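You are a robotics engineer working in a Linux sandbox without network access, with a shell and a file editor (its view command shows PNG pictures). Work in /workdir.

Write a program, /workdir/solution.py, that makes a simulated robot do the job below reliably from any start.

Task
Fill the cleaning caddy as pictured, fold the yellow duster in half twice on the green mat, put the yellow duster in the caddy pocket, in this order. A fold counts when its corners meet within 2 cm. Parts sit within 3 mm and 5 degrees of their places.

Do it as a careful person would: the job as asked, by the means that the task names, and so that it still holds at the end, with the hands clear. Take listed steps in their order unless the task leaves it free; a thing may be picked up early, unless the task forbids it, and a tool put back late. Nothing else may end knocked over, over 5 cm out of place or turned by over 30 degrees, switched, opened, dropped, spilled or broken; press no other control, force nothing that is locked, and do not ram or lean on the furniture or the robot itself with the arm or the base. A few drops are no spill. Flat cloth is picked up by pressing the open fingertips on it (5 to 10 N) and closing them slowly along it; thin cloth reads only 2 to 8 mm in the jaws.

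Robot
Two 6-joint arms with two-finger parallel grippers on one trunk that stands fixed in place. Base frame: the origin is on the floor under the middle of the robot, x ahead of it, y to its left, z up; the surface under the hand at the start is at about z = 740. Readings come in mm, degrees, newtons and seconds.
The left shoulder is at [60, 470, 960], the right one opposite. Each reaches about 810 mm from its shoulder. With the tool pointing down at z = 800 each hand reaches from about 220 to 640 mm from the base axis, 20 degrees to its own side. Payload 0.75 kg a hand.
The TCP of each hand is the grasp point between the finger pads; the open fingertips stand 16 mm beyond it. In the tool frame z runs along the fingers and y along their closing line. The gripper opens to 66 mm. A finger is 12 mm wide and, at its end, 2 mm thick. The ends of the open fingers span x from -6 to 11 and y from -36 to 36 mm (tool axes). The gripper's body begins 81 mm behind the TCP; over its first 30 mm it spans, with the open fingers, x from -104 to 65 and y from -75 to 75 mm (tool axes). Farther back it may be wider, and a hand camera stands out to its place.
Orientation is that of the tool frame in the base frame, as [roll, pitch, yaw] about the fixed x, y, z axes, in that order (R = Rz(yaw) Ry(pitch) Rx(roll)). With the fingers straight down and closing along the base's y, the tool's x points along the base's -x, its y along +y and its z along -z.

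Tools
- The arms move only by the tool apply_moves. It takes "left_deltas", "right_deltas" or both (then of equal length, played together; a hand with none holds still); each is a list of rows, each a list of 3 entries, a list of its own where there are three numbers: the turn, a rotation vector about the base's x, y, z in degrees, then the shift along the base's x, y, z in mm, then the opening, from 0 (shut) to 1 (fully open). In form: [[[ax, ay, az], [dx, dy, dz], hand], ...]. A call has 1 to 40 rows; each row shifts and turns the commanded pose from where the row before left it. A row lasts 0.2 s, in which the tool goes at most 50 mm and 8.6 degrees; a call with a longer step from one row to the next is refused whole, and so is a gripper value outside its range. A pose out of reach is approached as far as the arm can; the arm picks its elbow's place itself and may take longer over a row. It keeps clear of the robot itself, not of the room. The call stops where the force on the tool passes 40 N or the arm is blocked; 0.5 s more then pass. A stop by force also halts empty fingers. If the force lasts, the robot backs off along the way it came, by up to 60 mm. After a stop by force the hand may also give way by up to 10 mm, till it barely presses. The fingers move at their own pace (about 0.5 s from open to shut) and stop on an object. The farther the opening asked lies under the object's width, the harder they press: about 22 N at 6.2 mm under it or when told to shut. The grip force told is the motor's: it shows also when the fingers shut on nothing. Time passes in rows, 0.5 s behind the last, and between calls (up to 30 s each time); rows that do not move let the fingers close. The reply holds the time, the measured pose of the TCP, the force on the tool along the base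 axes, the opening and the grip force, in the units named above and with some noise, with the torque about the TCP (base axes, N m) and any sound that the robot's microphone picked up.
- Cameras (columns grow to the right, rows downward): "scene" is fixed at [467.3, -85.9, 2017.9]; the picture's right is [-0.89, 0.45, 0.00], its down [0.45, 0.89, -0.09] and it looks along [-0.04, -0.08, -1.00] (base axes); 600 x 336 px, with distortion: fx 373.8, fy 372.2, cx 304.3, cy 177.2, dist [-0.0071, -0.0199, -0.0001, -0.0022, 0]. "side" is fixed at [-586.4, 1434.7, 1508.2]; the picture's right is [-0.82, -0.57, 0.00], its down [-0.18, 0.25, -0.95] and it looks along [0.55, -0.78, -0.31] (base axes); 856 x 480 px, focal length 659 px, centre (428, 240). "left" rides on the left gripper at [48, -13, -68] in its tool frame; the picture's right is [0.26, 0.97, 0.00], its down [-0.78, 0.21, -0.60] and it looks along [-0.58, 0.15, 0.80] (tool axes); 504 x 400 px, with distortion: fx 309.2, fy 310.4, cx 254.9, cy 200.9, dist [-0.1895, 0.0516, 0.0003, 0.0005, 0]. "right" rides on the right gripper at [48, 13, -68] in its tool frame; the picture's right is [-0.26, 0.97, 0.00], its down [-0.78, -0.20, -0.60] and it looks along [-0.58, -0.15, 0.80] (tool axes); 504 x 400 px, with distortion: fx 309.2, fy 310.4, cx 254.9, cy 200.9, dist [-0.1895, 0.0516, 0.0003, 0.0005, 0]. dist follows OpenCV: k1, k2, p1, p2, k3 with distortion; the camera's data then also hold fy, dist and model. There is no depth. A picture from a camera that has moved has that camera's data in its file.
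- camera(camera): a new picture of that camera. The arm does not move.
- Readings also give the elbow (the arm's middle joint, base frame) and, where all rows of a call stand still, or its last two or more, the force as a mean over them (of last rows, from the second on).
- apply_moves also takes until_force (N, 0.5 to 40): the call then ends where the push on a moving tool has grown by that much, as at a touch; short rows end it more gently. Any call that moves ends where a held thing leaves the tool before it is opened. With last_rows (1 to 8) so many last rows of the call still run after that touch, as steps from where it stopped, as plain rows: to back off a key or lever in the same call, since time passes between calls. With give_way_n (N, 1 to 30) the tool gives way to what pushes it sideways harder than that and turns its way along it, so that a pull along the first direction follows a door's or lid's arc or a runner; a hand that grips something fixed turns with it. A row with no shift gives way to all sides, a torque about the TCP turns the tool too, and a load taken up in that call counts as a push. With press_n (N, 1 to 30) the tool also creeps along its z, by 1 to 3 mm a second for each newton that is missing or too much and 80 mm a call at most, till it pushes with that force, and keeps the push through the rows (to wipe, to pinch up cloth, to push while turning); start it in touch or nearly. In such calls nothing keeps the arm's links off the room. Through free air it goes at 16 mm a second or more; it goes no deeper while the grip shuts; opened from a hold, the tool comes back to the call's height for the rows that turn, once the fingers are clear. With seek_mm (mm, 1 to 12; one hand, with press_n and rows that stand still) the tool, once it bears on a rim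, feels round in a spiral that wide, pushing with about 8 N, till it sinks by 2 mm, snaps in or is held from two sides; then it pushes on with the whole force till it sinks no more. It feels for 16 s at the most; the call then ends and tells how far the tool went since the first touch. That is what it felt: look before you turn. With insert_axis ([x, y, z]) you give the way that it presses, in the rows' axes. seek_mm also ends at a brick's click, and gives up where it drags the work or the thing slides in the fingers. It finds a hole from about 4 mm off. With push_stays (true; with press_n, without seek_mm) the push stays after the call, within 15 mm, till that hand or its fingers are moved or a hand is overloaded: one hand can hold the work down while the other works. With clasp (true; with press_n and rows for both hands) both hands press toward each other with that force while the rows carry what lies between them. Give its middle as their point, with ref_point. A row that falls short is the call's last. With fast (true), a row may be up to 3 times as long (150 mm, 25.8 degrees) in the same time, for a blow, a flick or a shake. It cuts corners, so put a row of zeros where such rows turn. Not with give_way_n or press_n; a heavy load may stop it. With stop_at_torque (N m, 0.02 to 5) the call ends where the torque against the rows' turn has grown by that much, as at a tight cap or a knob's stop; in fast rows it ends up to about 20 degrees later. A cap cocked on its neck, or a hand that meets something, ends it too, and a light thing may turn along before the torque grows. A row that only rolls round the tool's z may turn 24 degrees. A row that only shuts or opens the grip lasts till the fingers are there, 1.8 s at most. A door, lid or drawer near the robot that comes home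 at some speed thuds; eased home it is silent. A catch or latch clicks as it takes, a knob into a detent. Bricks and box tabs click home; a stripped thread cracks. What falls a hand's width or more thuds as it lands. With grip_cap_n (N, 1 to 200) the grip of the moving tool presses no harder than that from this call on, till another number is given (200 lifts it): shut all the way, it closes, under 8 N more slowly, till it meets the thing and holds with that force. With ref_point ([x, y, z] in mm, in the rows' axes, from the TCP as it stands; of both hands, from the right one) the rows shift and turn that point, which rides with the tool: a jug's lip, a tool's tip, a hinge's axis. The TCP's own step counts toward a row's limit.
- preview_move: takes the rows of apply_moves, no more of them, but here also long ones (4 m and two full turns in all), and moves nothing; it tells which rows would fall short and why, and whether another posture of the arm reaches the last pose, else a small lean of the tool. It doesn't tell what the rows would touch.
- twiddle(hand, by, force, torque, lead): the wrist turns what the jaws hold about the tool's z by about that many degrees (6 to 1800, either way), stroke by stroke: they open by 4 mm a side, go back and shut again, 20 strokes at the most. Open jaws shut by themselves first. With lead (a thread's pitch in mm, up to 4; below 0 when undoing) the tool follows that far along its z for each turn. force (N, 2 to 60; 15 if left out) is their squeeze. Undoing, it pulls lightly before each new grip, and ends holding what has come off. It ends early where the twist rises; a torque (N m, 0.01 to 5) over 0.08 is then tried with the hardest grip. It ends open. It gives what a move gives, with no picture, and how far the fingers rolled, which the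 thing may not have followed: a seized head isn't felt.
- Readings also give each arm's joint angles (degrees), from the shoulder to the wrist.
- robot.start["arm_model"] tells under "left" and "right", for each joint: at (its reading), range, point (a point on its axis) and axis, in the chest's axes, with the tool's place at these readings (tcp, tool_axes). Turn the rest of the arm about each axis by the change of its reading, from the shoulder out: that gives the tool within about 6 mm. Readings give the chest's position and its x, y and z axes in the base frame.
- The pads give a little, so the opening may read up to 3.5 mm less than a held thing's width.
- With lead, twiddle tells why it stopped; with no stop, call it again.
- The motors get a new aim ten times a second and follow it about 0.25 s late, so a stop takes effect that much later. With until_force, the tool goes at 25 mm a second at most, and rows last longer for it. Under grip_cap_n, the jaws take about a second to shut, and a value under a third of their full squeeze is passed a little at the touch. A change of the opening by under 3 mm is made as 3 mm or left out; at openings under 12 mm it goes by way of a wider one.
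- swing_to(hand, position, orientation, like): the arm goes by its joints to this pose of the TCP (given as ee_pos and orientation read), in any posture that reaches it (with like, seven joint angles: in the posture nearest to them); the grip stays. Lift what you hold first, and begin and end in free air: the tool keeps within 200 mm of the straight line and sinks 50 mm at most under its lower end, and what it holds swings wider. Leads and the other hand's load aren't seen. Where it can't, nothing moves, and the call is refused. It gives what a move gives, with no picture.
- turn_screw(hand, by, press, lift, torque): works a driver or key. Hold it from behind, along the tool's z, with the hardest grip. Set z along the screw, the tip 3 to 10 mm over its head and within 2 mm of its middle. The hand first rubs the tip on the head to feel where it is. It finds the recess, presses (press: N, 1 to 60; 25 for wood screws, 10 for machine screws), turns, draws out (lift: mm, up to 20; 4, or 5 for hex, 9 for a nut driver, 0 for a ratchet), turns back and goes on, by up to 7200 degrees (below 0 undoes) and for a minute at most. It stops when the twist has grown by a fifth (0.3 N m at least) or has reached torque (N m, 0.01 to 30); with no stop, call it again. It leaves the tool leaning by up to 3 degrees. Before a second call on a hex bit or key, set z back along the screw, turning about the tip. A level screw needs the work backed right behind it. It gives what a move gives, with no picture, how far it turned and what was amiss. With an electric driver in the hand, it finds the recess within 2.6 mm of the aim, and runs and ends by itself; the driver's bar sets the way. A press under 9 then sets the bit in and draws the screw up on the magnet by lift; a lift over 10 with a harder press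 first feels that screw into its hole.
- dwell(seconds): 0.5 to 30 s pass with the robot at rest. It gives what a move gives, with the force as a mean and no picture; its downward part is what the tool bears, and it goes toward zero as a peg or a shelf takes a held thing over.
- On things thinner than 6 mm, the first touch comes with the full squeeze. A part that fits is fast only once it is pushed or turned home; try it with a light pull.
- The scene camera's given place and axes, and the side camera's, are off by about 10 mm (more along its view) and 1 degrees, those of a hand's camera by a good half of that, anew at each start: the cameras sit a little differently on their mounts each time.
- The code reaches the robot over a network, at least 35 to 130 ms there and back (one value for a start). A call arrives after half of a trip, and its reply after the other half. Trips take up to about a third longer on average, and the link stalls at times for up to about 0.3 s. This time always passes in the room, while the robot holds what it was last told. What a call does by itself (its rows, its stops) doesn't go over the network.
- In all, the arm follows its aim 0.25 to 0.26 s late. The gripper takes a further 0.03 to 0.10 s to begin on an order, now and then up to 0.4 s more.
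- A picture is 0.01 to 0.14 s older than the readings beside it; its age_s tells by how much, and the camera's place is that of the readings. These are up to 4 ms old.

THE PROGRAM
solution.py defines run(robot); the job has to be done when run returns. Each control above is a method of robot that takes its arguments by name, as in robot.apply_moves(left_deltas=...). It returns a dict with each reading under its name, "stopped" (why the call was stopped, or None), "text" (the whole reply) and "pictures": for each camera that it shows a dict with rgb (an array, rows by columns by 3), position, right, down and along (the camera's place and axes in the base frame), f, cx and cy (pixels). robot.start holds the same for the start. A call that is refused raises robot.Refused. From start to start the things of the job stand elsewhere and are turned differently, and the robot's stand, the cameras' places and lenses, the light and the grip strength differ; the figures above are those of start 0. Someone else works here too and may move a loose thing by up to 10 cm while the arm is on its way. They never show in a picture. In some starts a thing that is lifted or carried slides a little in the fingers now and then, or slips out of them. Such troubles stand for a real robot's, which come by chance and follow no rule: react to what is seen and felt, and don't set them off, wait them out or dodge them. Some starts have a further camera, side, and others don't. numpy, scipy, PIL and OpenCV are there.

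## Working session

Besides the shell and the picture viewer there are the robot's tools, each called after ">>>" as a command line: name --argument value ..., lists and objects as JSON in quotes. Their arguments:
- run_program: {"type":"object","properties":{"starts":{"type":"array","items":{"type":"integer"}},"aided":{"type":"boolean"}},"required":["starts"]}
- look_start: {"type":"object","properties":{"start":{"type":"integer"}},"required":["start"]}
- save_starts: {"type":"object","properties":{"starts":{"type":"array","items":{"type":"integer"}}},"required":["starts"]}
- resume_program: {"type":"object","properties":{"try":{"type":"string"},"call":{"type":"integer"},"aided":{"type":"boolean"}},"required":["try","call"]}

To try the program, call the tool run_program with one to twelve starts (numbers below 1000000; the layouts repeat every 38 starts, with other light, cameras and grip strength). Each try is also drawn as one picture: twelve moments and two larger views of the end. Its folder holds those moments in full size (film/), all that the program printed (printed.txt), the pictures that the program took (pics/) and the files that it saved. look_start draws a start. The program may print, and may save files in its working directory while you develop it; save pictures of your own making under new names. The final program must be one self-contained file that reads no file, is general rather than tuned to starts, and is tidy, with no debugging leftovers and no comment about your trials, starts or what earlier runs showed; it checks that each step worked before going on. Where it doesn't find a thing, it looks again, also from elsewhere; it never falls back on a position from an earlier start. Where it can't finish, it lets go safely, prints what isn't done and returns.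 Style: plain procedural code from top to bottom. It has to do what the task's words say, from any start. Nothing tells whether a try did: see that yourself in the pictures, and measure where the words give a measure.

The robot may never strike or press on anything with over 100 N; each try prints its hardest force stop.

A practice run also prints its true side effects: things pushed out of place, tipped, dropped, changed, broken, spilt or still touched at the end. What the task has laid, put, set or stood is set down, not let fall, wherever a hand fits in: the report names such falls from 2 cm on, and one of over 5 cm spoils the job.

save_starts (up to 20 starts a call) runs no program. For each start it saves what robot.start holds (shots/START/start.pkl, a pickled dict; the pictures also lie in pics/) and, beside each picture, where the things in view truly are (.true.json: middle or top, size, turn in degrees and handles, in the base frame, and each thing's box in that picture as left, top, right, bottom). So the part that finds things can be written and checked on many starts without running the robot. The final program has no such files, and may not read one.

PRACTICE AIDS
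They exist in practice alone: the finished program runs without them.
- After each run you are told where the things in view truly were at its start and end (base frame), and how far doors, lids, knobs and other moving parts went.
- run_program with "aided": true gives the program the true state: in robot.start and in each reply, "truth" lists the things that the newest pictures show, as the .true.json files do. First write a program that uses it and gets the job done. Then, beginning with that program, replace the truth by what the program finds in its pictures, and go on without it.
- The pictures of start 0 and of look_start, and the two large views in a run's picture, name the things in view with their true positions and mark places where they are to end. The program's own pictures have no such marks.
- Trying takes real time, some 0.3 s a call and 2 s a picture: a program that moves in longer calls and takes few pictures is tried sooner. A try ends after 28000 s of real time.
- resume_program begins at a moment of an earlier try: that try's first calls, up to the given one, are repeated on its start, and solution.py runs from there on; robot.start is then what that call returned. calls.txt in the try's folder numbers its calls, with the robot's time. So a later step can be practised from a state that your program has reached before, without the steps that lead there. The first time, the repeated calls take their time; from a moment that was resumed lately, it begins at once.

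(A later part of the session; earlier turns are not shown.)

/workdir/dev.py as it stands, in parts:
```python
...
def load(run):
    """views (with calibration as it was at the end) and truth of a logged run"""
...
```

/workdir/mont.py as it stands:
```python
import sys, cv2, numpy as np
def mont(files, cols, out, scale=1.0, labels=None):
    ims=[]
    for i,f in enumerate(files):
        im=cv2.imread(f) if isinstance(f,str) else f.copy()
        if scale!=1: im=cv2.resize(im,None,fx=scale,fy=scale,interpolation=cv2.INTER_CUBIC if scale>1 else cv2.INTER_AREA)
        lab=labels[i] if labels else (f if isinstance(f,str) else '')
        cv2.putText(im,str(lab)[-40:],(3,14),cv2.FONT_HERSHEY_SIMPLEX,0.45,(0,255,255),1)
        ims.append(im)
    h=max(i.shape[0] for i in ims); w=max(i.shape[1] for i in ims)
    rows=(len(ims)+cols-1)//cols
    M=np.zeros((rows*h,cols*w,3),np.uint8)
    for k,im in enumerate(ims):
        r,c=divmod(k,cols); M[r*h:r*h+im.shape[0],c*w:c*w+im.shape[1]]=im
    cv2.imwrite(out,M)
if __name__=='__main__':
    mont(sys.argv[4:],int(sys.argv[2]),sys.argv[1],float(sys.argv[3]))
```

>>> run_program --starts '[1,0,19,8,22,7,9,38,39,16,45,2]' --aided true

```text
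start 1: the program ran to its end; ended at 237 s after 81 calls; force stops 0; side effects: none; picture: runs/040_start1/film.png
truly, at the start (base frame, mm): cleaning caddy middle [454.0, -427.0, 753.0], turned 91.0 degrees; contact spray can middle [535.0, 214.0, 792.0], turned -46.0 degrees; key polish bottle middle [466.0, 107.0, 788.0], turned 100.0 degrees; swab tube middle [693.0, 181.0, 782.0], turned 66.0 degrees; key brush middle [515.0, 309.0, 786.0], turned 68.0 degrees; head cleaner bottle middle [622.0, 248.0, 775.0], turned 74.0 degrees; fader grease pot middle [319.0, 132.0, 763.0], turned -145.0 degrees; dust blower middle [622.0, 160.0, 794.0], turned 43.0 degrees; cleaning cassette box middle [337.0, 254.0, 773.0], turned -65.0 degrees; screen wipes pack middle [390.0, 117.0, 770.0], turned 102.0 degrees; yellow duster middle [461.0, -136.0, 743.0], its own corners [[304.0, -2.0, 743.0], [326.0, -282.0, 744.0], [609.0, -265.0, 743.0], [587.0, 15.0, 743.0]], 100% lying open; green mat top [460.0, -135.0, 742.0], turned -90.0 degrees; caddy pocket top [527.0, -427.0, 746.0], turned 91.0 degrees; yellow patch plug middle [387.0, 584.0, 745.0], turned -176.0 degrees; yellow patch plug middle [343.0, 584.0, 745.0], turned -177.0 degrees; modular synth middle [490.0, 755.0, 772.0], turned -90.0 degrees
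truly, at the end (base frame, mm): cleaning caddy middle [454.0, -427.0, 753.0], turned 91.0 degrees; contact spray can middle [535.0, 214.0, 792.0], turned -46.0 degrees; key polish bottle middle [466.0, 107.0, 788.0], turned 100.0 degrees; swab tube middle [693.0, 181.0, 782.0], turned 66.0 degrees; key brush middle [515.0, 309.0, 786.0], turned 68.0 degrees; head cleaner bottle middle [622.0, 248.0, 775.0], turned 74.0 degrees; fader grease pot middle [319.0, 132.0, 763.0], turned -145.0 degrees; dust blower middle [622.0, 160.0, 794.0], turned 43.0 degrees; cleaning cassette box middle [337.0, 254.0, 773.0], turned -65.0 degrees; screen wipes pack middle [390.0, 117.0, 770.0], turned 102.0 degrees; yellow duster middle [389.0, -130.0, 750.0], its own corners [[319.0, -87.0, 743.0], [308.0, -92.0, 749.0], [296.0, -95.0, 744.0], [301.0, -94.0, 743.0]], 28% lying open; green mat top [460.0, -135.0, 742.0], turned -90.0 degrees; caddy pocket top [527.0, -427.0, 746.0], turned 91.0 degrees; yellow patch plug middle [343.0, 584.0, 745.0], turned -177.0 degrees; yellow patch plug middle [387.0, 584.0, 745.0], turned -176.0 degrees; yellow patch lead middle [365.0, 487.0, 742.0]

start 0: the program ran to its end; ended at 101 s after 41 calls; force stops 0; side effects: none; picture: runs/040_start0/film.png
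truly, at the start (base frame, mm): cleaning caddy middle [496.0, -529.0, 753.0], turned -92.0 degrees; contact spray can middle [306.0, 272.0, 792.0], turned -56.0 degrees; key polish bottle middle [548.0, 134.0, 788.0], turned 142.0 degrees; swab tube middle [579.0, 216.0, 782.0], turned -48.0 degrees; key brush middle [475.0, 73.0, 786.0], turned -59.0 degrees; head cleaner bottle middle [617.0, 140.0, 775.0], turned -5.0 degrees; fader grease pot middle [309.0, 60.0, 763.0], turned -157.0 degrees; dust blower middle [489.0, 254.0, 794.0], turned -165.0 degrees; cleaning cassette box middle [459.0, 160.0, 773.0], turned -109.0 degrees; screen wipes pack middle [415.0, 66.0, 770.0], turned -98.0 degrees; yellow duster middle [414.0, -217.0, 743.0], its own corners [[252.0, -90.0, 743.0], [285.0, -369.0, 744.0], [567.0, -340.0, 743.0], [534.0, -61.0, 743.0]], 100% lying open; green mat top [410.0, -185.0, 742.0], turned -90.0 degrees; caddy pocket top [423.0, -527.0, 746.0], turned -92.0 degrees; modular synth middle [440.0, 705.0, 772.0], turned -90.0 degrees; yellow patch plug middle [337.0, 534.0, 745.0], turned -176.0 degrees; yellow patch plug middle [293.0, 534.0, 745.0], turned -177.0 degrees
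truly, at the end (base frame, mm): cleaning caddy middle [496.0, -529.0, 753.0], turned -92.0 degrees; contact spray can middle [306.0, 272.0, 792.0], turned -56.0 degrees; key polish bottle middle [548.0, 134.0, 788.0], turned 142.0 degrees; swab tube middle [579.0, 216.0, 782.0], turned -48.0 degrees; key brush middle [475.0, 73.0, 786.0], turned -59.0 degrees; head cleaner bottle middle [617.0, 140.0, 775.0], turned -5.0 degrees; fader grease pot middle [309.0, 60.0, 763.0], turned -157.0 degrees; dust blower middle [489.0, 254.0, 794.0], turned -165.0 degrees; cleaning cassette box middle [459.0, 160.0, 773.0], turned -109.0 degrees; screen wipes pack middle [415.0, 66.0, 770.0], turned -98.0 degrees; yellow duster middle [386.0, -131.0, 744.0], its own corners [[333.0, 12.0, 744.0], [299.0, -246.0, 746.0], [298.0, -255.0, 743.0], [353.0, 21.0, 742.0]], 52% lying open; green mat top [410.0, -185.0, 742.0], turned -90.0 degrees; caddy pocket top [423.0, -527.0, 746.0], turned -92.0 degrees; caddy leaflet middle [688.0, -169.0, 873.0], turned -90.0 degrees; yellow patch plug middle [293.0, 534.0, 745.0], turned -177.0 degrees; yellow patch plug middle [337.0, 534.0, 745.0], turned -176.0 degrees
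 raise Trouble('the duster is not where it was')
<run_path>.Trouble: the duster is not where it was

start 19: the program ran to its end; ended at 148 s after 59 calls; force stops 0; side effects: none; picture: runs/040_start19/film.png
truly, at the start (base frame, mm): cleaning caddy middle [528.0, -528.0, 753.0], turned -82.0 degrees; contact spray can middle [281.0, 149.0, 792.0], turned 72.0 degrees; key polish bottle middle [514.0, 255.0, 788.0], turned 165.0 degrees; swab tube middle [446.0, 125.0, 782.0], turned 69.0 degrees; key brush middle [517.0, 108.0, 786.0], turned 135.0 degrees; head cleaner bottle middle [569.0, 129.0, 775.0], turned 9.0 degrees; fader grease pot middle [626.0, 246.0, 763.0], turned -4.0 degrees; dust blower middle [378.0, 120.0, 794.0], turned -99.0 degrees; cleaning cassette box middle [456.0, 211.0, 773.0], turned -86.0 degrees; screen wipes pack middle [404.0, 190.0, 770.0], turned -125.0 degrees; yellow duster middle [454.0, -145.0, 743.0], its own corners [[304.0, -3.0, 743.0], [311.0, -284.0, 744.0], [595.0, -282.0, 743.0], [588.0, -1.0, 743.0]], 100% lying open; green mat top [460.0, -135.0, 742.0], turned -90.0 degrees; caddy pocket top [455.0, -538.0, 746.0], turned -82.0 degrees; yellow patch plug middle [387.0, 584.0, 745.0], turned -176.0 degrees; yellow patch plug middle [343.0, 584.0, 745.0], turned -177.0 degrees; modular synth middle [490.0, 755.0, 772.0], turned -90.0 degrees
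truly, at the end (base frame, mm): cleaning caddy middle [528.0, -528.0, 753.0], turned -82.0 degrees; contact spray can middle [281.0, 149.0, 792.0], turned 72.0 degrees; key polish bottle middle [514.0, 255.0, 788.0], turned 165.0 degrees; swab tube middle [446.0, 125.0, 782.0], turned 69.0 degrees; key brush middle [517.0, 108.0, 786.0], turned 135.0 degrees; head cleaner bottle middle [569.0, 129.0, 775.0], turned 9.0 degrees; fader grease pot middle [626.0, 246.0, 763.0], turned -4.0 degrees; dust blower middle [378.0, 120.0, 794.0], turned -99.0 degrees; cleaning cassette box middle [456.0, 211.0, 773.0], turned -86.0 degrees; screen wipes pack middle [404.0, 190.0, 770.0], turned -125.0 degrees; yellow duster middle [388.0, -85.0, 745.0], its own corners [[336.0, 62.0, 744.0], [301.0, -200.0, 746.0], [302.0, -211.0, 743.0], [351.0, 66.0, 743.0]], 51% lying open; green mat top [460.0, -135.0, 742.0], turned -90.0 degrees; caddy pocket top [455.0, -538.0, 746.0], turned -82.0 degrees; yellow patch plug middle [343.0, 584.0, 745.0], turned -177.0 degrees; yellow patch plug middle [387.0, 584.0, 745.0], turned -176.0 degrees; caddy leaflet middle [743.0, -129.0, 873.0], turned -89.0 degrees
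 raise Trouble('the duster is not where it was')
<run_path>.Trouble: the duster is not where it was

start 8: the program ran to its end; ended at 239 s after 79 calls; force stops 0; side effects: none; picture: runs/040_start8/film.png
truly, at the start (base frame, mm): cleaning caddy middle [471.0, -354.0, 753.0], turned -93.0 degrees; contact spray can middle [411.0, 274.0, 792.0], turned -85.0 degrees; key polish bottle middle [676.0, 283.0, 788.0], turned -27.0 degrees; swab tube middle [443.0, 385.0, 782.0], turned 121.0 degrees; key brush middle [607.0, 301.0, 786.0], turned -102.0 degrees; head cleaner bottle middle [668.0, 382.0, 775.0], turned -65.0 degrees; fader grease pot middle [291.0, 241.0, 763.0], turned -171.0 degrees; dust blower middle [542.0, 297.0, 794.0], turned 157.0 degrees; cleaning cassette box middle [327.0, 380.0, 773.0], turned -53.0 degrees; screen wipes pack middle [591.0, 217.0, 771.0], turned 42.0 degrees; yellow duster middle [474.0, -22.0, 743.0], its own corners [[317.0, 111.0, 743.0], [340.0, -169.0, 744.0], [623.0, -150.0, 743.0], [600.0, 130.0, 743.0]], 100% lying open; green mat top [460.0, 15.0, 742.0], turned -90.0 degrees; caddy pocket top [398.0, -350.0, 746.0], turned -93.0 degrees; yellow patch plug middle [343.0, 734.0, 745.0], turned -177.0 degrees; yellow patch plug middle [387.0, 734.0, 745.0], turned -176.0 degrees; yellow patch lead middle [365.0, 637.0, 742.0]
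truly, at the end (base frame, mm): cleaning caddy middle [471.0, -354.0, 753.0], turned -93.0 degrees; contact spray can middle [411.0, 274.0, 792.0], turned -85.0 degrees; key polish bottle middle [676.0, 283.0, 788.0], turned -27.0 degrees; swab tube middle [443.0, 385.0, 782.0], turned 121.0 degrees; key brush middle [607.0, 301.0, 786.0], turned -102.0 degrees; head cleaner bottle middle [668.0, 382.0, 775.0], turned -65.0 degrees; fader grease pot middle [291.0, 241.0, 763.0], turned -171.0 degrees; dust blower middle [542.0, 297.0, 794.0], turned 157.0 degrees; cleaning cassette box middle [327.0, 380.0, 773.0], turned -53.0 degrees; screen wipes pack middle [591.0, 217.0, 771.0], turned 42.0 degrees; yellow duster middle [397.0, -80.0, 747.0], its own corners [[314.0, -27.0, 743.0], [314.0, -46.0, 750.0], [308.0, -46.0, 746.0], [301.0, -60.0, 743.0]], 28% lying open; green mat top [460.0, 15.0, 742.0], turned -90.0 degrees; caddy pocket top [398.0, -350.0, 746.0], turned -93.0 degrees; yellow patch lead middle [365.0, 637.0, 742.0]; yellow patch plug middle [343.0, 734.0, 745.0], turned -177.0 degrees; yellow patch plug middle [387.0, 734.0, 745.0], turned -176.0 degrees

start 22: the program ran to its end; ended at 243 s after 82 calls; force stops 0; side effects: none; picture: runs/040_start22/film.png
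truly, at the start (base frame, mm): cleaning caddy middle [495.0, -355.0, 753.0], turned -76.0 degrees; contact spray can middle [596.0, 337.0, 792.0], turned 48.0 degrees; key polish bottle middle [492.0, 408.0, 788.0], turned -14.0 degrees; swab tube middle [599.0, 433.0, 782.0], turned 35.0 degrees; key brush middle [703.0, 279.0, 786.0], turned 42.0 degrees; head cleaner bottle middle [428.0, 326.0, 775.0], turned -176.0 degrees; fader grease pot middle [308.0, 259.0, 763.0], turned -23.0 degrees; dust blower middle [685.0, 468.0, 794.0], turned 156.0 degrees; cleaning cassette box middle [297.0, 394.0, 773.0], turned -74.0 degrees; screen wipes pack middle [517.0, 243.0, 770.0], turned -168.0 degrees; yellow duster middle [448.0, 44.0, 743.0], its own corners [[297.0, 185.0, 743.0], [307.0, -96.0, 744.0], [590.0, -92.0, 743.0], [581.0, 189.0, 743.0]], 100% lying open; green mat top [460.0, 15.0, 742.0], turned -90.0 degrees; caddy pocket top [423.0, -374.0, 746.0], turned -76.0 degrees; yellow patch plug middle [343.0, 734.0, 745.0], turned -177.0 degrees; yellow patch plug middle [387.0, 734.0, 745.0], turned -176.0 degrees; yellow patch lead middle [365.0, 637.0, 742.0]
truly, at the end (base frame, mm): cleaning caddy middle [495.0, -355.0, 753.0], turned -76.0 degrees; contact spray can middle [596.0, 337.0, 792.0], turned 48.0 degrees; key polish bottle middle [492.0, 408.0, 788.0], turned -14.0 degrees; swab tube middle [599.0, 433.0, 782.0], turned 35.0 degrees; key brush middle [703.0, 279.0, 786.0], turned 42.0 degrees; head cleaner bottle middle [428.0, 326.0, 775.0], turned -176.0 degrees; fader grease pot middle [308.0, 259.0, 763.0], turned -23.0 degrees; dust blower middle [685.0, 468.0, 794.0], turned 156.0 degrees; cleaning cassette box middle [297.0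, 394.0, 773.0], turned -74.0 degrees; screen wipes pack middle [517.0, 243.0, 770.0], turned -168.0 degrees; yellow duster middle [395.0, -83.0, 747.0], its own corners [[312.0, -25.0, 743.0], [313.0, -45.0, 749.0], [303.0, -61.0, 744.0], [304.0, -49.0, 744.0]], 29% lying open; green mat top [460.0, 15.0, 742.0], turned -90.0 degrees; caddy pocket top [423.0, -374.0, 746.0], turned -76.0 degrees; yellow patch lead middle [365.0, 637.0, 742.0]; yellow patch plug middle [343.0, 734.0, 745.0], turned -177.0 degrees; yellow patch plug middle [387.0, 734.0, 745.0], turned -176.0 degrees

start 7: the program ran to its end; ended at 220 s after 76 calls; force stops 0; side effects: none; picture: runs/040_start7/film.png
truly, at the start (base frame, mm): cleaning caddy middle [473.0, -357.0, 753.0], turned -84.0 degrees; contact spray can middle [543.0, 362.0, 792.0], turned 81.0 degrees; key polish bottle middle [475.0, 301.0, 788.0], turned -53.0 degrees; swab tube middle [368.0, 369.0, 782.0], turned -47.0 degrees; key brush middle [684.0, 293.0, 786.0], turned 179.0 degrees; head cleaner bottle middle [593.0, 316.0, 775.0], turned 91.0 degrees; fader grease pot middle [294.0, 228.0, 763.0], turned -141.0 degrees; dust blower middle [317.0, 438.0, 794.0], turned -31.0 degrees; cleaning cassette box middle [452.0, 413.0, 773.0], turned -81.0 degrees; screen wipes pack middle [392.0, 285.0, 770.0], turned 8.0 degrees; yellow duster middle [481.0, 5.0, 743.0], its own corners [[325.0, 140.0, 743.0], [345.0, -140.0, 744.0], [628.0, -125.0, 743.0], [608.0, 155.0, 743.0]], 100% lying open; green mat top [460.0, 15.0, 742.0], turned -90.0 degrees; caddy pocket top [400.0, -365.0, 746.0], turned -84.0 degrees
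truly, at the end (base frame, mm): cleaning caddy middle [473.0, -357.0, 753.0], turned -84.0 degrees; contact spray can middle [543.0, 362.0, 792.0], turned 81.0 degrees; key polish bottle middle [475.0, 301.0, 788.0], turned -53.0 degrees; swab tube middle [368.0, 369.0, 782.0], turned -47.0 degrees; key brush middle [684.0, 293.0, 786.0], turned 179.0 degrees; head cleaner bottle middle [593.0, 316.0, 775.0], turned 91.0 degrees; fader grease pot middle [294.0, 228.0, 763.0], turned -141.0 degrees; dust blower middle [317.0, 438.0, 794.0], turned -31.0 degrees; cleaning cassette box middle [452.0, 413.0, 773.0], turned -81.0 degrees; screen wipes pack middle [392.0, 285.0, 770.0], turned 8.0 degrees; yellow duster middle [394.0, -76.0, 747.0], its own corners [[317.0, -21.0, 743.0], [313.0, -32.0, 749.0], [307.0, -32.0, 745.0], [304.0, -49.0, 743.0]], 28% lying open; green mat top [460.0, 15.0, 742.0], turned -90.0 degrees; caddy pocket top [400.0, -365.0, 746.0], turned -84.0 degrees; yellow patch lead middle [365.0, 637.0, 742.0]; yellow patch plug middle [343.0, 734.0, 745.0], turned -177.0 degrees; yellow patch plug middle [387.0, 734.0, 745.0], turned -176.0 degrees

start 9: the program ran to its end; ended at 141 s after 55 calls; force stops 0; side effects: none; picture: runs/040_start9/film.png
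truly, at the start (base frame, mm): cleaning caddy middle [548.0, -442.0, 753.0], turned 100.0 degrees; contact spray can middle [321.0, 179.0, 792.0], turned 97.0 degrees; key polish bottle middle [556.0, 334.0, 788.0], turned 69.0 degrees; swab tube middle [721.0, 346.0, 782.0], turned -73.0 degrees; key brush middle [720.0, 283.0, 786.0], turned -155.0 degrees; head cleaner bottle middle [601.0, 258.0, 775.0], turned 149.0 degrees; fader grease pot middle [306.0, 303.0, 763.0], turned 7.0 degrees; dust blower middle [519.0, 171.0, 794.0], turned -111.0 degrees; cleaning cassette box middle [453.0, 266.0, 773.0], turned -44.0 degrees; screen wipes pack middle [298.0, 122.0, 771.0], turned -138.0 degrees; yellow duster middle [438.0, -76.0, 743.0], its own corners [[281.0, 58.0, 743.0], [303.0, -223.0, 744.0], [587.0, -204.0, 743.0], [564.0, 76.0, 743.0]], 100% lying open; green mat top [460.0, -85.0, 742.0], turned -90.0 degrees; caddy pocket top [621.0, -429.0, 746.0], turned 100.0 degrees; yellow patch plug middle [343.0, 634.0, 745.0], turned -177.0 degrees; yellow patch plug middle [387.0, 634.0, 745.0], turned -176.0 degrees; modular synth middle [490.0, 805.0, 772.0], turned -90.0 degrees
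truly, at the end (base frame, mm): cleaning caddy middle [548.0, -442.0, 753.0], turned 100.0 degrees; contact spray can middle [321.0, 179.0, 792.0], turned 97.0 degrees; key polish bottle middle [556.0, 334.0, 788.0], turned 69.0 degrees; swab tube middle [721.0, 346.0, 782.0], turned -73.0 degrees; key brush middle [720.0, 283.0, 786.0], turned -155.0 degrees; head cleaner bottle middle [601.0, 258.0, 775.0], turned 149.0 degrees; fader grease pot middle [306.0, 303.0, 763.0], turned 7.0 degrees; dust blower middle [519.0, 171.0, 794.0], turned -111.0 degrees; cleaning cassette box middle [453.0, 266.0, 773.0], turned -44.0 degrees; screen wipes pack middle [298.0, 122.0, 771.0], turned -138.0 degrees; yellow duster middle [389.0, -59.0, 745.0], its own corners [[338.0, 80.0, 744.0], [299.0, -169.0, 745.0], [298.0, -179.0, 743.0], [365.0, 94.0, 743.0]], 50% lying open; green mat top [460.0, -85.0, 742.0], turned -90.0 degrees; caddy pocket top [621.0, -429.0, 746.0], turned 100.0 degrees; yellow patch plug middle [343.0, 634.0, 745.0], turned -177.0 degrees; yellow patch plug middle [387.0, 634.0, 745.0], turned -176.0 degrees; yellow patch lead middle [365.0, 537.0, 742.0]
 raise Trouble('the duster is not where it was')
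<run_path>.Trouble: the duster is not where it was

start 38: the program ran to its end; ended at 357 s after 127 calls; force stops 0; side effects: none; picture: runs/040_start38/film.png
truly, at the start (base frame, mm): cleaning caddy middle [496.0, -529.0, 753.0], turned -92.0 degrees; contact spray can middle [306.0, 272.0, 792.0], turned -56.0 degrees; key polish bottle middle [548.0, 134.0, 788.0], turned 142.0 degrees; swab tube middle [579.0, 216.0, 782.0], turned -48.0 degrees; key brush middle [475.0, 73.0, 786.0], turned -59.0 degrees; head cleaner bottle middle [617.0, 140.0, 775.0], turned -5.0 degrees; fader grease pot middle [309.0, 60.0, 763.0], turned -157.0 degrees; dust blower middle [489.0, 254.0, 794.0], turned -165.0 degrees; cleaning cassette box middle [459.0, 160.0, 773.0], turned -109.0 degrees; screen wipes pack middle [415.0, 66.0, 770.0], turned -98.0 degrees; yellow duster middle [414.0, -217.0, 743.0], its own corners [[252.0, -90.0, 743.0], [285.0, -369.0, 744.0], [567.0, -340.0, 743.0], [534.0, -61.0, 743.0]], 100% lying open; green mat top [410.0, -185.0, 742.0], turned -90.0 degrees; caddy pocket top [423.0, -527.0, 746.0], turned -92.0 degrees; modular synth middle [440.0, 705.0, 772.0], turned -90.0 degrees; yellow patch plug middle [337.0, 534.0, 745.0], turned -176.0 degrees; yellow patch plug middle [293.0, 534.0, 745.0], turned -177.0 degrees
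truly, at the end (base frame, mm): cleaning caddy middle [496.0, -529.0, 753.0], turned -92.0 degrees; contact spray can middle [306.0, 272.0, 792.0], turned -56.0 degrees; key polish bottle middle [548.0, 134.0, 788.0], turned 142.0 degrees; swab tube middle [579.0, 216.0, 782.0], turned -48.0 degrees; key brush middle [475.0, 73.0, 786.0], turned -59.0 degrees; head cleaner bottle middle [617.0, 140.0, 775.0], turned -5.0 degrees; fader grease pot middle [309.0, 60.0, 763.0], turned -157.0 degrees; dust blower middle [489.0, 254.0, 794.0], turned -165.0 degrees; cleaning cassette box middle [459.0, 160.0, 773.0], turned -109.0 degrees; screen wipes pack middle [415.0, 66.0, 770.0], turned -98.0 degrees; yellow duster middle [359.0, -126.0, 748.0], its own corners [[288.0, -59.0, 743.0], [283.0, -72.0, 748.0], [269.0, -87.0, 744.0], [275.0, -88.0, 743.0]], 29% lying open; green mat top [410.0, -185.0, 742.0], turned -90.0 degrees; caddy pocket top [423.0, -527.0, 746.0], turned -92.0 degrees; yellow patch plug middle [293.0, 534.0, 745.0], turned -177.0 degrees; yellow patch plug middle [337.0, 534.0, 745.0], turned -176.0 degrees; modular synth middle [440.0, 705.0, 772.0], turned -90.0 degrees

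start 39: the program ran to its end; ended at 206 s after 85 calls; force stops 0; side effects: none; picture: runs/040_start39/film.png
truly, at the start (base frame, mm): cleaning caddy middle [454.0, -427.0, 753.0], turned 91.0 degrees; contact spray can middle [535.0, 214.0, 792.0], turned -46.0 degrees; key polish bottle middle [466.0, 107.0, 788.0], turned 100.0 degrees; swab tube middle [693.0, 181.0, 782.0], turned 66.0 degrees; key brush middle [515.0, 309.0, 786.0], turned 68.0 degrees; head cleaner bottle middle [622.0, 248.0, 775.0], turned 74.0 degrees; fader grease pot middle [319.0, 132.0, 763.0], turned -145.0 degrees; dust blower middle [622.0, 160.0, 794.0], turned 43.0 degrees; cleaning cassette box middle [337.0, 254.0, 773.0], turned -65.0 degrees; screen wipes pack middle [390.0, 117.0, 770.0], turned 102.0 degrees; yellow duster middle [461.0, -136.0, 743.0], its own corners [[304.0, -2.0, 743.0], [326.0, -282.0, 744.0], [609.0, -265.0, 743.0], [587.0, 15.0, 743.0]], 100% lying open; green mat top [460.0, -135.0, 742.0], turned -90.0 degrees; caddy pocket top [527.0, -427.0, 746.0], turned 91.0 degrees; yellow patch plug middle [387.0, 584.0, 745.0], turned -176.0 degrees; yellow patch plug middle [343.0, 584.0, 745.0], turned -177.0 degrees; modular synth middle [490.0, 755.0, 772.0], turned -90.0 degrees
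truly, at the end (base frame, mm): cleaning caddy middle [454.0, -427.0, 753.0], turned 91.0 degrees; contact spray can middle [535.0, 214.0, 792.0], turned -46.0 degrees; key polish bottle middle [466.0, 107.0, 788.0], turned 100.0 degrees; swab tube middle [693.0, 181.0, 782.0], turned 66.0 degrees; key brush middle [515.0, 309.0, 786.0], turned 68.0 degrees; head cleaner bottle middle [622.0, 248.0, 775.0], turned 74.0 degrees; fader grease pot middle [319.0, 132.0, 763.0], turned -145.0 degrees; dust blower middle [622.0, 160.0, 794.0], turned 43.0 degrees; cleaning cassette box middle [337.0, 254.0, 773.0], turned -65.0 degrees; screen wipes pack middle [390.0, 117.0, 770.0], turned 102.0 degrees; yellow duster middle [386.0, -81.0, 745.0], its own corners [[326.0, 58.0, 743.0], [302.0, -195.0, 746.0], [300.0, -207.0, 743.0], [347.0, 70.0, 743.0]], 52% lying open; green mat top [460.0, -135.0, 742.0], turned -90.0 degrees; caddy pocket top [527.0, -427.0, 746.0], turned 91.0 degrees; yellow patch plug middle [343.0, 584.0, 745.0], turned -177.0 degrees; yellow patch plug middle [387.0, 584.0, 745.0], turned -176.0 degrees; caddy leaflet middle [744.0, -135.0, 873.0], turned -90.0 degrees
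 raise Trouble('the duster is not where it was')
<run_path>.Trouble: the duster is not where it was

start 16: the program ran to its end; ended at 242 s after 90 calls; force stops 0; side effects: none; picture: runs/040_start16/film.png
truly, at the start (base frame, mm): cleaning caddy middle [643.0, -500.0, 753.0], turned 93.0 degrees; contact spray can middle [596.0, 102.0, 792.0], turned -62.0 degrees; key polish bottle middle [652.0, 298.0, 788.0], turned 128.0 degrees; swab tube middle [688.0, 204.0, 782.0], turned -22.0 degrees; key brush middle [485.0, 140.0, 786.0], turned -177.0 degrees; head cleaner bottle middle [680.0, 138.0, 775.0], turned 133.0 degrees; fader grease pot middle [395.0, 326.0, 763.0], turned 31.0 degrees; dust blower middle [574.0, 210.0, 794.0], turned -172.0 degrees; cleaning cassette box middle [422.0, 219.0, 773.0], turned -88.0 degrees; screen wipes pack middle [417.0, 117.0, 770.0], turned 65.0 degrees; yellow duster middle [511.0, -136.0, 743.0], its own corners [[354.0, -2.0, 743.0], [376.0, -282.0, 744.0], [659.0, -265.0, 743.0], [637.0, 15.0, 743.0]], 100% lying open; green mat top [510.0, -135.0, 742.0], turned -90.0 degrees; caddy pocket top [716.0, -496.0, 746.0], turned 93.0 degrees; yellow patch plug middle [393.0, 584.0, 745.0], turned -177.0 degrees; yellow patch plug middle [437.0, 584.0, 745.0], turned -176.0 degrees; modular synth middle [540.0, 755.0, 772.0], turned -90.0 degrees
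truly, at the end (base frame, mm): cleaning caddy middle [643.0, -500.0, 753.0], turned 93.0 degrees; contact spray can middle [596.0, 102.0, 792.0], turned -62.0 degrees; key polish bottle middle [652.0, 298.0, 788.0], turned 128.0 degrees; swab tube middle [688.0, 204.0, 782.0], turned -22.0 degrees; key brush middle [485.0, 140.0, 786.0], turned -177.0 degrees; head cleaner bottle middle [680.0, 138.0, 775.0], turned 133.0 degrees; fader grease pot middle [395.0, 326.0, 763.0], turned 31.0 degrees; dust blower middle [574.0, 210.0, 794.0], turned -172.0 degrees; cleaning cassette box middle [422.0, 219.0, 773.0], turned -88.0 degrees; screen wipes pack middle [417.0, 117.0, 770.0], turned 65.0 degrees; yellow duster middle [427.0, -129.0, 747.0], its own corners [[358.0, -62.0, 743.0], [354.0, -69.0, 748.0], [340.0, -86.0, 744.0], [346.0, -87.0, 743.0]], 28% lying open; green mat top [510.0, -135.0, 742.0], turned -90.0 degrees; caddy pocket top [716.0, -496.0, 746.0], turned 93.0 degrees; yellow patch plug middle [393.0, 584.0, 745.0], turned -177.0 degrees; yellow patch plug middle [437.0, 584.0, 745.0], turned -176.0 degrees; yellow patch lead middle [415.0, 487.0, 742.0]

start 45: the program ran to its end; ended at 262 s after 104 calls; force stops 0; side effects: none; picture: runs/040_start45/film.png
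truly, at the start (base frame, mm): cleaning caddy middle [473.0, -357.0, 753.0], turned -84.0 degrees; contact spray can middle [543.0, 362.0, 792.0], turned 81.0 degrees; key polish bottle middle [475.0, 301.0, 788.0], turned -53.0 degrees; swab tube middle [368.0, 369.0, 782.0], turned -47.0 degrees; key brush middle [684.0, 293.0, 786.0], turned 179.0 degrees; head cleaner bottle middle [593.0, 316.0, 775.0], turned 91.0 degrees; fader grease pot middle [294.0, 228.0, 763.0], turned -141.0 degrees; dust blower middle [317.0, 438.0, 794.0], turned -31.0 degrees; cleaning cassette box middle [452.0, 413.0, 773.0], turned -81.0 degrees; screen wipes pack middle [392.0, 285.0, 770.0], turned 8.0 degrees; yellow duster middle [481.0, 5.0, 743.0], its own corners [[325.0, 140.0, 743.0], [345.0, -140.0, 744.0], [628.0, -125.0, 743.0], [608.0, 155.0, 743.0]], 100% lying open; green mat top [460.0, 15.0, 742.0], turned -90.0 degrees; caddy pocket top [400.0, -365.0, 746.0], turned -84.0 degrees
truly, at the end (base frame, mm): cleaning caddy middle [473.0, -357.0, 753.0], turned -84.0 degrees; contact spray can middle [543.0, 362.0, 792.0], turned 81.0 degrees; key polish bottle middle [475.0, 301.0, 788.0], turned -53.0 degrees; swab tube middle [368.0, 369.0, 782.0], turned -47.0 degrees; key brush middle [684.0, 293.0, 786.0], turned 179.0 degrees; head cleaner bottle middle [593.0, 316.0, 775.0], turned 91.0 degrees; fader grease pot middle [294.0, 228.0, 763.0], turned -141.0 degrees; dust blower middle [317.0, 438.0, 794.0], turned -31.0 degrees; cleaning cassette box middle [452.0, 413.0, 773.0], turned -81.0 degrees; screen wipes pack middle [392.0, 285.0, 770.0], turned 8.0 degrees; yellow duster middle [391.0, -12.0, 744.0], its own corners [[339.0, 135.0, 744.0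], [309.0, -129.0, 746.0], [307.0, -141.0, 743.0], [347.0, 138.0, 743.0]], 52% lying open; green mat top [460.0, 15.0, 742.0], turned -90.0 degrees; caddy pocket top [400.0, -365.0, 746.0], turned -84.0 degrees; yellow patch lead middle [365.0, 637.0, 742.0]; yellow patch plug middle [343.0, 734.0, 745.0], turned -177.0 degrees; yellow patch plug middle [387.0, 734.0, 745.0], turned -176.0 degrees
 raise Trouble('the duster is not where it was')
<run_path>.Trouble: the duster is not where it was

start 2: the program ran to its end; ended at 226 s after 83 calls; force stops 0; side effects: care cloth is still touched; picture: runs/040_start2/film.png
truly, at the start (base frame, mm): cleaning caddy middle [476.0, -413.0, 753.0], turned 97.0 degrees; contact spray can middle [777.0, 230.0, 792.0], turned 134.0 degrees; key polish bottle middle [531.0, 404.0, 788.0], turned -45.0 degrees; swab tube middle [747.0, 389.0, 782.0], turned 0.0 degrees; key brush middle [536.0, 268.0, 786.0], turned 174.0 degrees; head cleaner bottle middle [593.0, 230.0, 775.0], turned -6.0 degrees; fader grease pot middle [611.0, 324.0, 763.0], turned 71.0 degrees; dust blower middle [357.0, 399.0, 794.0], turned 70.0 degrees; cleaning cassette box middle [460.0, 236.0, 773.0], turned -110.0 degrees; screen wipes pack middle [439.0, 324.0, 770.0], turned 158.0 degrees; yellow duster middle [511.0, -36.0, 743.0], its own corners [[354.0, 98.0, 743.0], [376.0, -182.0, 744.0], [659.0, -165.0, 743.0], [637.0, 115.0, 743.0]], 100% lying open; green mat top [510.0, -35.0, 742.0], turned -90.0 degrees; caddy pocket top [548.0, -403.0, 746.0], turned 97.0 degrees; yellow patch plug middle [393.0, 684.0, 745.0], turned -177.0 degrees; yellow patch plug middle [437.0, 684.0, 745.0], turned -176.0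 degrees; yellow patch lead middle [415.0, 587.0, 742.0]
truly, at the end (base frame, mm): cleaning caddy middle [476.0, -413.0, 753.0], turned 97.0 degrees; contact spray can middle [777.0, 230.0, 792.0], turned 134.0 degrees; key polish bottle middle [531.0, 404.0, 788.0], turned -45.0 degrees; swab tube middle [747.0, 389.0, 782.0], turned 0.0 degrees; key brush middle [536.0, 268.0, 786.0], turned 174.0 degrees; head cleaner bottle middle [593.0, 230.0, 775.0], turned -6.0 degrees; fader grease pot middle [611.0, 324.0, 763.0], turned 71.0 degrees; dust blower middle [357.0, 399.0, 794.0], turned 70.0 degrees; cleaning cassette box middle [460.0, 236.0, 773.0], turned -110.0 degrees; screen wipes pack middle [439.0, 324.0, 770.0], turned 158.0 degrees; yellow duster middle [438.0, -66.0, 746.0], its own corners [[401.0, 71.0, 744.0], [337.0, -148.0, 746.0], [338.0, -162.0, 743.0], [415.0, 72.0, 743.0]], 46% lying open; green mat top [510.0, -35.0, 742.0], turned -90.0 degrees; caddy pocket top [548.0, -403.0, 746.0], turned 97.0 degrees; caddy leaflet middle [794.0, -35.0, 873.0], turned -90.0 degrees
d has not got hold of the duster')
<run_path>.Trouble: the left hand has not got hold of the duster
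```

```bash
cd /workdir; for s in 1 0 19 8 22 7 9 38 39 16 45 2; do echo "== $s"; grep -h "\] V\|\] R" runs/040_start$s/say.txt | cut -d' ' -f3-; done
```

```text
== 1
V 30 41 6.5 i 0 gap 2.0 tilt [0. 0.] moved [ 2. 11.  9.  5.] top 757.0
V 30 41 4.0 i 1 gap 5.0 tilt [0. 0.] moved [1. 2. 2. 3.] top 758.0
V 30 30 6.5 i 2 gap 4.8 tilt [0. 0.] moved [24.  9.  8.  6.] top 768.0
V 40 41 6.5 i 3 gap 7.6 tilt [0. 0.] moved [4. 3. 4. 2.] top 766.0
V 30 30 4.0 i 4 gap 6.7 tilt [0. 0.] moved [4. 6. 0. 3.] top 769.0
V 22 41 4.0 i 5 gap 3.4 tilt [0. 0.] moved [3. 2. 2. 2.] top 767.0
R [-8  6 10] [-9  5  8] z749 max 24
== 0
V 30 41 4.0 i 0 gap 1.9 tilt [0. 0.] moved [2. 8. 5. 5.] top 760.0
V 30 30 6.5 i 1 gap 7.6 tilt [0. 0.] moved [23. 16. 14. 10.] top 766.0
== 19
V 30 30 6.5 i 0 gap 8.2 tilt [0. 0.] moved [10. 13. 12.  3.] top 758.0
V 40 41 6.5 i 1 gap 4.9 tilt [0. 0.] moved [3. 6. 6. 3.] top 759.0
V 30 30 4.0 i 2 gap 1.8 tilt [0. 0.] moved [3. 1. 1. 2.] top 760.0
V 22 41 4.0 i 3 gap 4.4 tilt [0. 0.] moved [5. 5. 4. 5.] top 760.0
== 8
V 40 41 6.5 i 0 gap 2.1 tilt [0. 0.] moved [23. 18. 20.  5.] top 770.0
V 30 30 4.0 i 1 gap 1.8 tilt [0. 0.] moved [4. 6. 7. 6.] top 769.0
V 22 41 4.0 i 2 gap 5.7 tilt [0. 0.] moved [ 6. 12. 11.  5.] top 762.0
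V 30 41 6.5 i 3 gap 2.3 tilt [0. 0.] moved [1. 3. 4. 2.] top 762.0
V 30 41 4.0 i 4 gap 2.9 tilt [0. 0.] moved [6. 7. 7. 6.] top 764.0
V 30 30 6.5 i 5 gap 2.1 tilt [0. 0.] moved [4. 9. 9. 4.] top 763.0
R [7 7 6] [-18  18   2] z750 max 35
== 22
V 30 30 4.0 i 0 gap 1.9 tilt [0. 0.] moved [3. 1. 1. 1.] top 756.0
V 22 41 4.0 i 1 gap 1.9 tilt [0. 0.] moved [2. 4. 5. 2.] top 756.0
V 30 41 6.5 i 2 gap 5.4 tilt [0. 0.] moved [2. 4. 2. 3.] top 756.0
V 30 41 4.0 i 3 gap 2.9 tilt [0. 0.] moved [4. 4. 2. 5.] top 757.0
V 30 30 6.5 i 4 gap 1.8 tilt [0. 0.] moved [10.  4.  4.  4.] top 759.0
V 40 41 6.5 i 5 gap 2.9 tilt [0. 0.] moved [3. 8. 7. 3.] top 759.0
R [9 7 3] [-18   7  19] z749 max 37
== 7
V 22 41 4.0 i 0 gap 2.0 tilt [0. 0.] moved [ 2. 11.  9.  0.] top 757.0
V 30 41 6.5 i 1 gap 2.0 tilt [0. 0.] moved [0. 2. 1. 2.] top 757.0
V 30 41 4.0 i 2 gap 2.9 tilt [0. 0.] moved [3. 5. 6. 2.] top 757.0
V 30 30 6.5 i 3 gap 1.8 tilt [0. 0.] moved [6. 7. 5. 2.] top 758.0
V 40 41 6.5 i 4 gap 8.8 tilt [0. 0.] moved [0. 2. 1. 1.] top 757.0
V 30 30 4.0 i 5 gap 2.0 tilt [0. 0.] moved [14.  6.  4.  2.] top 764.0
R [1 0 5] [-12  19   3] z749 max 31
== 9
V 30 41 6.5 i 0 gap 1.9 tilt [0. 0.] moved [2. 9. 7. 4.] top 756.0
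V 30 41 4.0 i 1 gap 4.2 tilt [0. 0.] moved [2. 2. 2. 2.] top 756.0
V 30 30 6.5 i 2 gap 1.9 tilt [0. 0.] moved [26.  9.  6.  4.] top 769.0
V 40 41 6.5 i 3 gap 2.6 tilt [0. 0.] moved [6. 3. 6. 9.] top 767.0
== 38
V 30 41 4.0 i 0 gap 4.8 tilt [0. 0.] moved [2. 4. 4. 4.] top 759.0
V 30 30 6.5 i 1 gap 2.0 tilt [0. 0.] moved [1. 2. 2. 0.] top 760.0
V 40 41 6.5 i 2 gap 2.0 tilt [0. 0.] moved [3. 4. 3. 4.] top 760.0
V 30 30 4.0 i 3 gap 2.0 tilt [0. 0.] moved [2. 1. 1. 3.] top 760.0
V 22 41 4.0 i 4 gap 3.1 tilt [0. 0.] moved [5. 3. 3. 5.] top 766.0
V 30 41 6.5 i 5 gap 5.1 tilt [0. 0.] moved [1. 2. 1. 0.] top 766.0
R [ 3 -2  4] [-14  18  20] z748 max 34
== 39
V 30 30 6.5 i 0 gap 1.5 tilt [0. 0.] moved [13. 19. 17.  6.] top 757.0
V 40 41 6.5 i 1 gap 1.9 tilt [0. 0.] moved [15.  9.  7.  9.] top 764.0
== 16
V 40 41 6.5 i 0 gap 2.0 tilt [0. 0.] moved [5. 4. 2. 2.] top 765.0
V 30 30 4.0 i 1 gap 2.0 tilt [0. 0.] moved [2. 3. 2. 0.] top 764.0
V 22 41 4.0 i 2 gap 2.0 tilt [0. 0.] moved [1. 2. 3. 2.] top 762.0
V 30 41 6.5 i 3 gap 2.0 tilt [0. 0.] moved [1. 1. 1. 1.] top 763.0
V 30 41 4.0 i 4 gap 2.0 tilt [0. 0.] moved [1. 1. 2. 2.] top 765.0
V 30 30 6.5 i 5 gap 1.7 tilt [0. 0.] moved [4. 0. 1. 2.] top 764.0
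R [ 1 -4  2] [-8 19 22] z748 max 30
== 45
V 30 30 4.0 i 0 gap 8.5 tilt [0. 0.] moved [ 9. 13. 13.  5.] top 758.0
V 22 41 4.0 i 1 gap 2.0 tilt [0. 0.] moved [4. 4. 4. 7.] top 756.0
V 30 41 6.5 i 2 gap 3.0 tilt [0. 0.] moved [ 3. 13. 12.  4.] top 758.0
V 30 41 4.0 i 3 gap 4.0 tilt [0. 0.] moved [1. 1. 1. 0.] top 760.0
V 30 30 6.5 i 4 gap 2.0 tilt [0. 0.] moved [4. 9. 2. 3.] top 758.0
== 2
V 22 41 4.0 i 0 gap 1.8 tilt [0. 0.] moved [3. 6. 5. 4.] top 758.0
V 30 41 6.5 i 1 gap 1.8 tilt [0. 0.] moved [2. 2. 0. 0.] top 759.0
V 30 41 4.0 i 2 gap 1.8 tilt [0. 0.] moved [1. 4. 0. 1.] top 759.0
V 30 30 6.5 i 3 gap 1.8 tilt [0. 0.] moved [3. 1. 1. 2.] top 762.0
V 40 41 6.5 i 4 gap 1.8 tilt [0. 0.] moved [4. 4. 1. 2.] top 764.0
V 30 30 4.0 i 5 gap 2.0 tilt [0. 0.] moved [3. 1. 1. 3.] top 765.0
```

```bash
cd /workdir; for r in $(ls runs | cut -d_ -f1 | sort -u); do d=$(ls -d runs/${r}_* | head -1); echo "$r $(grep -h -m2 "inset\b.*VARIANT\|VARIANTS *=\|-duster\['away'\], [0-9A-Za-z]" $d/solution.py 2>/dev/null | cut -c1-220 | tr '\n' ' ')"; done | tail -22
```

```text
019 
020 
021 
022 
023 
024 
025 
026 
027 
028 
029 VARIANTS = { 
030 VARIANTS = [ 
031 VARIANTS = [ 
032 
033 
034     points = {'left': at_height(lip, MAT_TOP + 2), 'right': at_height(edge_point(duster['outline'], lip, -duster['away'], INSET[0]), MAT_TOP + 4)} 
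035     points = {'left': at_height(lip, MAT_TOP + 2), 'right': at_height(edge_point(duster['outline'], lip, -duster['away'], 30), MAT_TOP + 4)} 
036     points = {'left': at_height(lip, MAT_TOP + 2), 'right': at_height(edge_point(duster['outline'], lip, -duster['away'], 30), MAT_TOP + 4)} 
037     points = {'left': at_height(lip, MAT_TOP + 2), 'right': at_height(edge_point(duster['outline'], lip, -duster['away'], 30), MAT_TOP + 4)} VARIANTS = [dict(bite=46, out=10, start=-118), dict(bite=46, out=10, start=-150), dict(bite=58, out=8, start=-150), dict(bite=36, out=10, start=-150)] 
038               for hand, inward, inset, up in (('left', duster['away'], 10, 2), ('right', -duster['away'], 30, 4))} VARIANTS = [dict(side=1, h=42, end=25, shift=25, rise=0, open=66), dict(side=-1, h=10, end=25, shift=15, rise=0, open=66), 
039     points = {'left': at_height(lip, MAT_TOP + 2), 'right': at_height(edge_point(duster['outline'], lip, -duster['away'], 30), MAT_TOP + 4)} VARIANTS = [dict(bite=b, **r) for r in (dict(h=42, end=25, shift=25, rise=0, open=66), dict(h=25, end=5, shift=25, rise=0, open=66)) for b in (36, 41, 46)] 
040     points = {'left': at_height(lip, MAT_TOP + 2), 'right': at_height(edge_point(duster['outline'], lip, -duster['away'], 30), MAT_TOP + 4)} VARIANTS = [(30, 41, 6.5), (30, 41, 4.), (30, 30, 6.5), (40, 41, 6.5), (30, 30, 4.), (22, 41, 4.)] 
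```

```bash
cd /workdir; cat t_m.py; ls runs/037_start7 runs/037_start7/film runs/037_start7/pics | head -60
```

```text
"""t_m.py out cols scale run:n1,n2.. : montage of logged pictures (n<0 counts from the end; 'a' all after tag)"""
from dev import *
out,cols,scale=sys.argv[1],int(sys.argv[2]),float(sys.argv[3]); ims=[];lab=[]
for a in sys.argv[4:]:
    run,ns=a.split(':'); L=[e for e in pickle.load(open(f'runs/{run}/log.pkl','rb')) if e['call']=='camera']
    if ns[0].isalpha(): E=[e for e in L if e['tag'].startswith(ns) and e['kw']['camera']!='scene']
    else: E=[L[int(n)] if int(n)<0 else [e for e in L if e['n']==int(n)][0] for n in ns.split(',')]
    for e in E:
        c=e['kw']['camera']; ims.append(e['reply']['pictures'][c]['rgb'][...,::-1].copy()); lab.append(f"{run[4:]} {e['n']} {c}")
mont(ims,cols,out,scale,lab)
runs/037_start7:
bot.pkl
calls.txt
film
film.png
log.pkl
pics
printed.txt
say.txt
solution.py

runs/037_start7/film:
00_0s.png
01_8s.png
02_26s.png
03_55s.png
04_77s.png
05_97s.png
06_123s.png
07_146s.png
08_168s.png
09_192s.png
10_224s.png
11_255s.png

runs/037_start7/pics:
000_left.json
000_left.png
000_right.json
000_right.png
000_scene.json
000_scene.png
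000_side.json
000_side.png
005_scene.json
005_scene.png
007_scene.json
007_scene.png
019_scene.json
019_scene.png
031_scene.json
031_scene.png
040_scene.json
040_scene.png
051_scene.json
051_scene.png
058_scene.json
058_scene.png
062_right.json
062_right.png
069_right.json
069_right.png
072_scene.json
072_scene.png
078_scene.json
078_scene.png
082_right.json
082_right.png
089_right.json
089_right.png
```

```bash
cd /workdir; tail -45 runs/034_start1/solution.py | grep -n "INSET" ; grep -n "INSET" runs/034_start1/solution.py | head; ls -d runs/034_*; python3 t_r2s.py 034 2>&1 | tail -14; grep -h "INSET\|cfg" runs/034_*/say.txt | head -20
```

```text
runs/034_start0
runs/034_start10
runs/034_start11
runs/034_start16
runs/034_start17
runs/034_start18
runs/034_start2
runs/034_start23
runs/034_start26
runs/034_start28
runs/034_start33
runs/034_start5
34_11 w12 pre[ -2   4   4   3] pin[ -4   1   0   0] z2,1 g3.1 2.0 hang[  3   3   3   7] g2.7 1.7 d104>106 end[ -1   4  -2|  6   2  -6]
34_26 w13 pre[ -2   5   3   2] pin[ -5   0  -0  -0] z3,2 g2.9 2.0 hang[ -0   3   1   3] g2.8 1.8 d104>106 end[ -7   3  -1|  6   1  -5]
34_33 w14 pre[ -6   5  -1  -3] pin[-12  -4  -3  -2] z4,1 g4.4 2.2 hang[ -2  -2  -1   2] g3.7 2.2 d 96> 98 end[ -9   1  -4|  8   2  -5]
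34_0 w15 pre[ -3  11  -1  -1] pin[ -6   2  -4  -2] z3,2 g6.8 4.6 hang[ -5   2  -0   1] g3.8 1.9 d102>106 end[ -6   8  -0|  3  -2  -7]
34_28 w16 pre[  2   8   0   3] pin[ -1   2  -1   1] z3,2 g6.1 2.0 hang[ -3  -0  -4  -2] g3.1 2.0 d105>104 end[ -2  11  -1|  8  -2  -7]
34_18 w17 pre[ -1   6   2  -2] pin[ -4   1  -1  -2] z3,2 g3.5 2.1 hang[ -1   2   4   6] g3.5 1.8 d106>107 end[ -8   4   1|  7  -1  -7]
34_5 w19 pre[ -2   6   6   5] pin[ -7  -1  -3  -3] z3,1 g4.3 8.4 hang[ -1   6  15  11] g2.4 1.9 d 98>101 end[-15  -2   1|  9   1  -1]
34_2 w19 pre[  2  11   0  -1] pin[ -6   1  -1  -1] z3,1 g4.8 8.6 hang[ -5   3   9  10] g2.2 2.0 d 99> 99 end[-13  -0  -0| 13   5  -1]
34_10 w21 pre[ -2   7   1  -0] pin[ -9  -2  -2  -1] z-0,2 g4.7 7.9 hang[-12  -2  11   5] g4.4 2.5 d 99> 98 end[-10   7   4| 11   1  -5]
[2 2s] cfg [30] [46, 0]
[2 2s] cfg [37] [54, 5]
[2 2s] cfg [30] [54, 5]
[2 2s] cfg [30] [46, 0]
[2 2s] cfg [37] [46, 0]
[2 2s] cfg [30] [54, 5]
[2 2s] cfg [37] [46, 11]
[2 2s] cfg [37] [46, 0]
[2 2s] cfg [30] [46, 11]
[2 2s] cfg [30] [46, 11]
[2 2s] cfg [37] [54, 5]
[2 2s] cfg [37] [46, 11]tail: cannot open 'runs/034_start1/solution.py' for reading: No such file or directory
grep: runs/034_start1/solution.py: No such file or directory
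```

```bash
cd /workdir; cat dev.py | head -40; grep -h "plan" runs/03[4-9]_start0/say.txt runs/040_start38/say.txt | cut -c1-120; python3 - <<'EOF'
import json,glob,collections
c=collections.Counter()
for s in range(38):
    for f in glob.glob(f'/workdir/shots/{s}/pics/*scene*.true.json'):
        d=json.load(open(f)); d=d['things'] if isinstance(d,dict) else d
        for t in d:
            if t['name']=='green mat': c[tuple(t['top'][:2])]+=1
print(c)
EOF
```

```text
"""offline helpers: exec the src parts into one namespace"""
import glob,pickle,json,sys,numpy as np,cv2
np.set_printoptions(precision=2,suppress=True,linewidth=200)
for f in sorted(glob.glob('/workdir/src/p*.py')): exec(compile(open(f).read(),f,'exec'),globals())
from mont import mont
def fakebot():
    return {'gains':{},**{h:dict(errors=0*ERROR_SPREAD,gap=66.) for h in HANDS}}
def bgr(v): return np.clip(v['rgb'][...,::-1],0,255).astype(np.uint8).copy()
def dots(im,uv,col=(0,0,255),s=1,r=1):
    for u in np.asarray(uv).reshape(-1,2):
        if np.all(np.abs(u)<3000): cv2.circle(im,(int(round((u[0]+.5)*s*16-8)),int(round((u[1]+.5)*s*16-8))),int(r*16),col,-1,cv2.LINE_AA,4)
    return im
def shot(s,cam='scene'):
    st=pickle.load(open(f'/workdir/shots/{s}/start.pkl','rb'))
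    T={}
    for c in ('scene','left','right','side'):
        try:
            for t in json.load(open(f'/workdir/shots/{s}/pics/000_{c}.true.json'))['things']: T[t['name']]=t
        except FileNotFoundError: pass
    return (view_of(fakebot(),cam,st['pictures'][cam]) if cam in st['pictures'] else None),T
def load(run):
    """views (with calibration as it was at the end) and truth of a logged run"""
    L=pickle.load(open(f'/workdir/runs/{run}/log.pkl','rb')); bot=fakebot(); V=[]; T={}
    for e in L:
        if 'bot' in e:
            for h in HANDS: bot[h]['errors']=np.r_[e['bot'][h]['errors'],np.zeros(5)][:17]
            bot['mat']=e['mat']
    for e in L:
        for t in e['reply'].get('truth',[]): T.setdefault(t['name'],t)
        if e['call']=='camera':
            c=e['kw']['camera']
            for h in HANDS: bot[h]['gap']=float(e['bot'][h]['gap'])
            v=view_of(bot,c,e['reply']['pictures'][c]); v['tag']=e['tag']; v['n']=e['n']; v['truth']={t['name']:t for t in e['reply'].get('truth',[])}; V.append(v)
    return bot,V,T,L
def load8(s):
    """run 008 recalibrated with the present code (cached)"""
    import os
    bot,V,T,L=load(f'008_start{s}'); f=f'/workdir/v/cal8_{s}.pkl'
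    if not os.path.exists(f):
        calibrate(bot,[v for v in V if v['tag']=='mat'],bot['mat']); pickle.dump(bot,open(f,'wb'))
[49 126s] plan 6.7 [-5. 21.  0.] [ 25.   0. 180.]
[62 182s] plan 9.0 [25. 30.  0.] [20.  0.  0.]
[74 239s] plan3 [133.  15.   0.   0.]
[99 182s] plan 8.5 [ -5.  18. 180.] [ 25.   0. 180.]
[114 242s] plan 9.8 [25. 27.  0.] [20.  0.  0.]
[130 300s] plan3 [133.  30.   0.   0.]
[6 6s] plan 8.5 [ -5.  18. 180.] [ 25.   0. 180.]
[21 65s] plan 9.7 [25. 27.  0.] [20.  0.  0.]
[34 124s] plan3 [-25.  25.   0. 180.]
[48 164s] plan3 [-25.  25.   0. 180.]
[62 205s] plan3 [-47.  25.   0. 180.]
[6 6s] plan 8.4 [ -5.  18. 180.] [ 25.   0. 180.]
[6 6s] plan 8.5 [ -5.  18. 180.] [ 25.   0. 180.]
[22 69s] plan 9.8 [25. 27.  0.] [20.  0.  0.]
[34 125s] plan3 [133.   5.   0.   0.]
[49 122s] plan 8.6 [ -5.  18. 180.] [ 25.   0. 180.]
[113 295s] plan 10.9 [25. 30.  0.] [20.  0.  0.]
Counter({(460.0, 15.0): 12, (460.0, -85.0): 11, (460.0, -35.0): 5, (460.0, -135.0): 3, (510.0, -35.0): 2, (510.0, -135.0): 2, (410.0, -185.0): 1, (410.0, -35.0): 1, (510.0, -85.0): 1})
```

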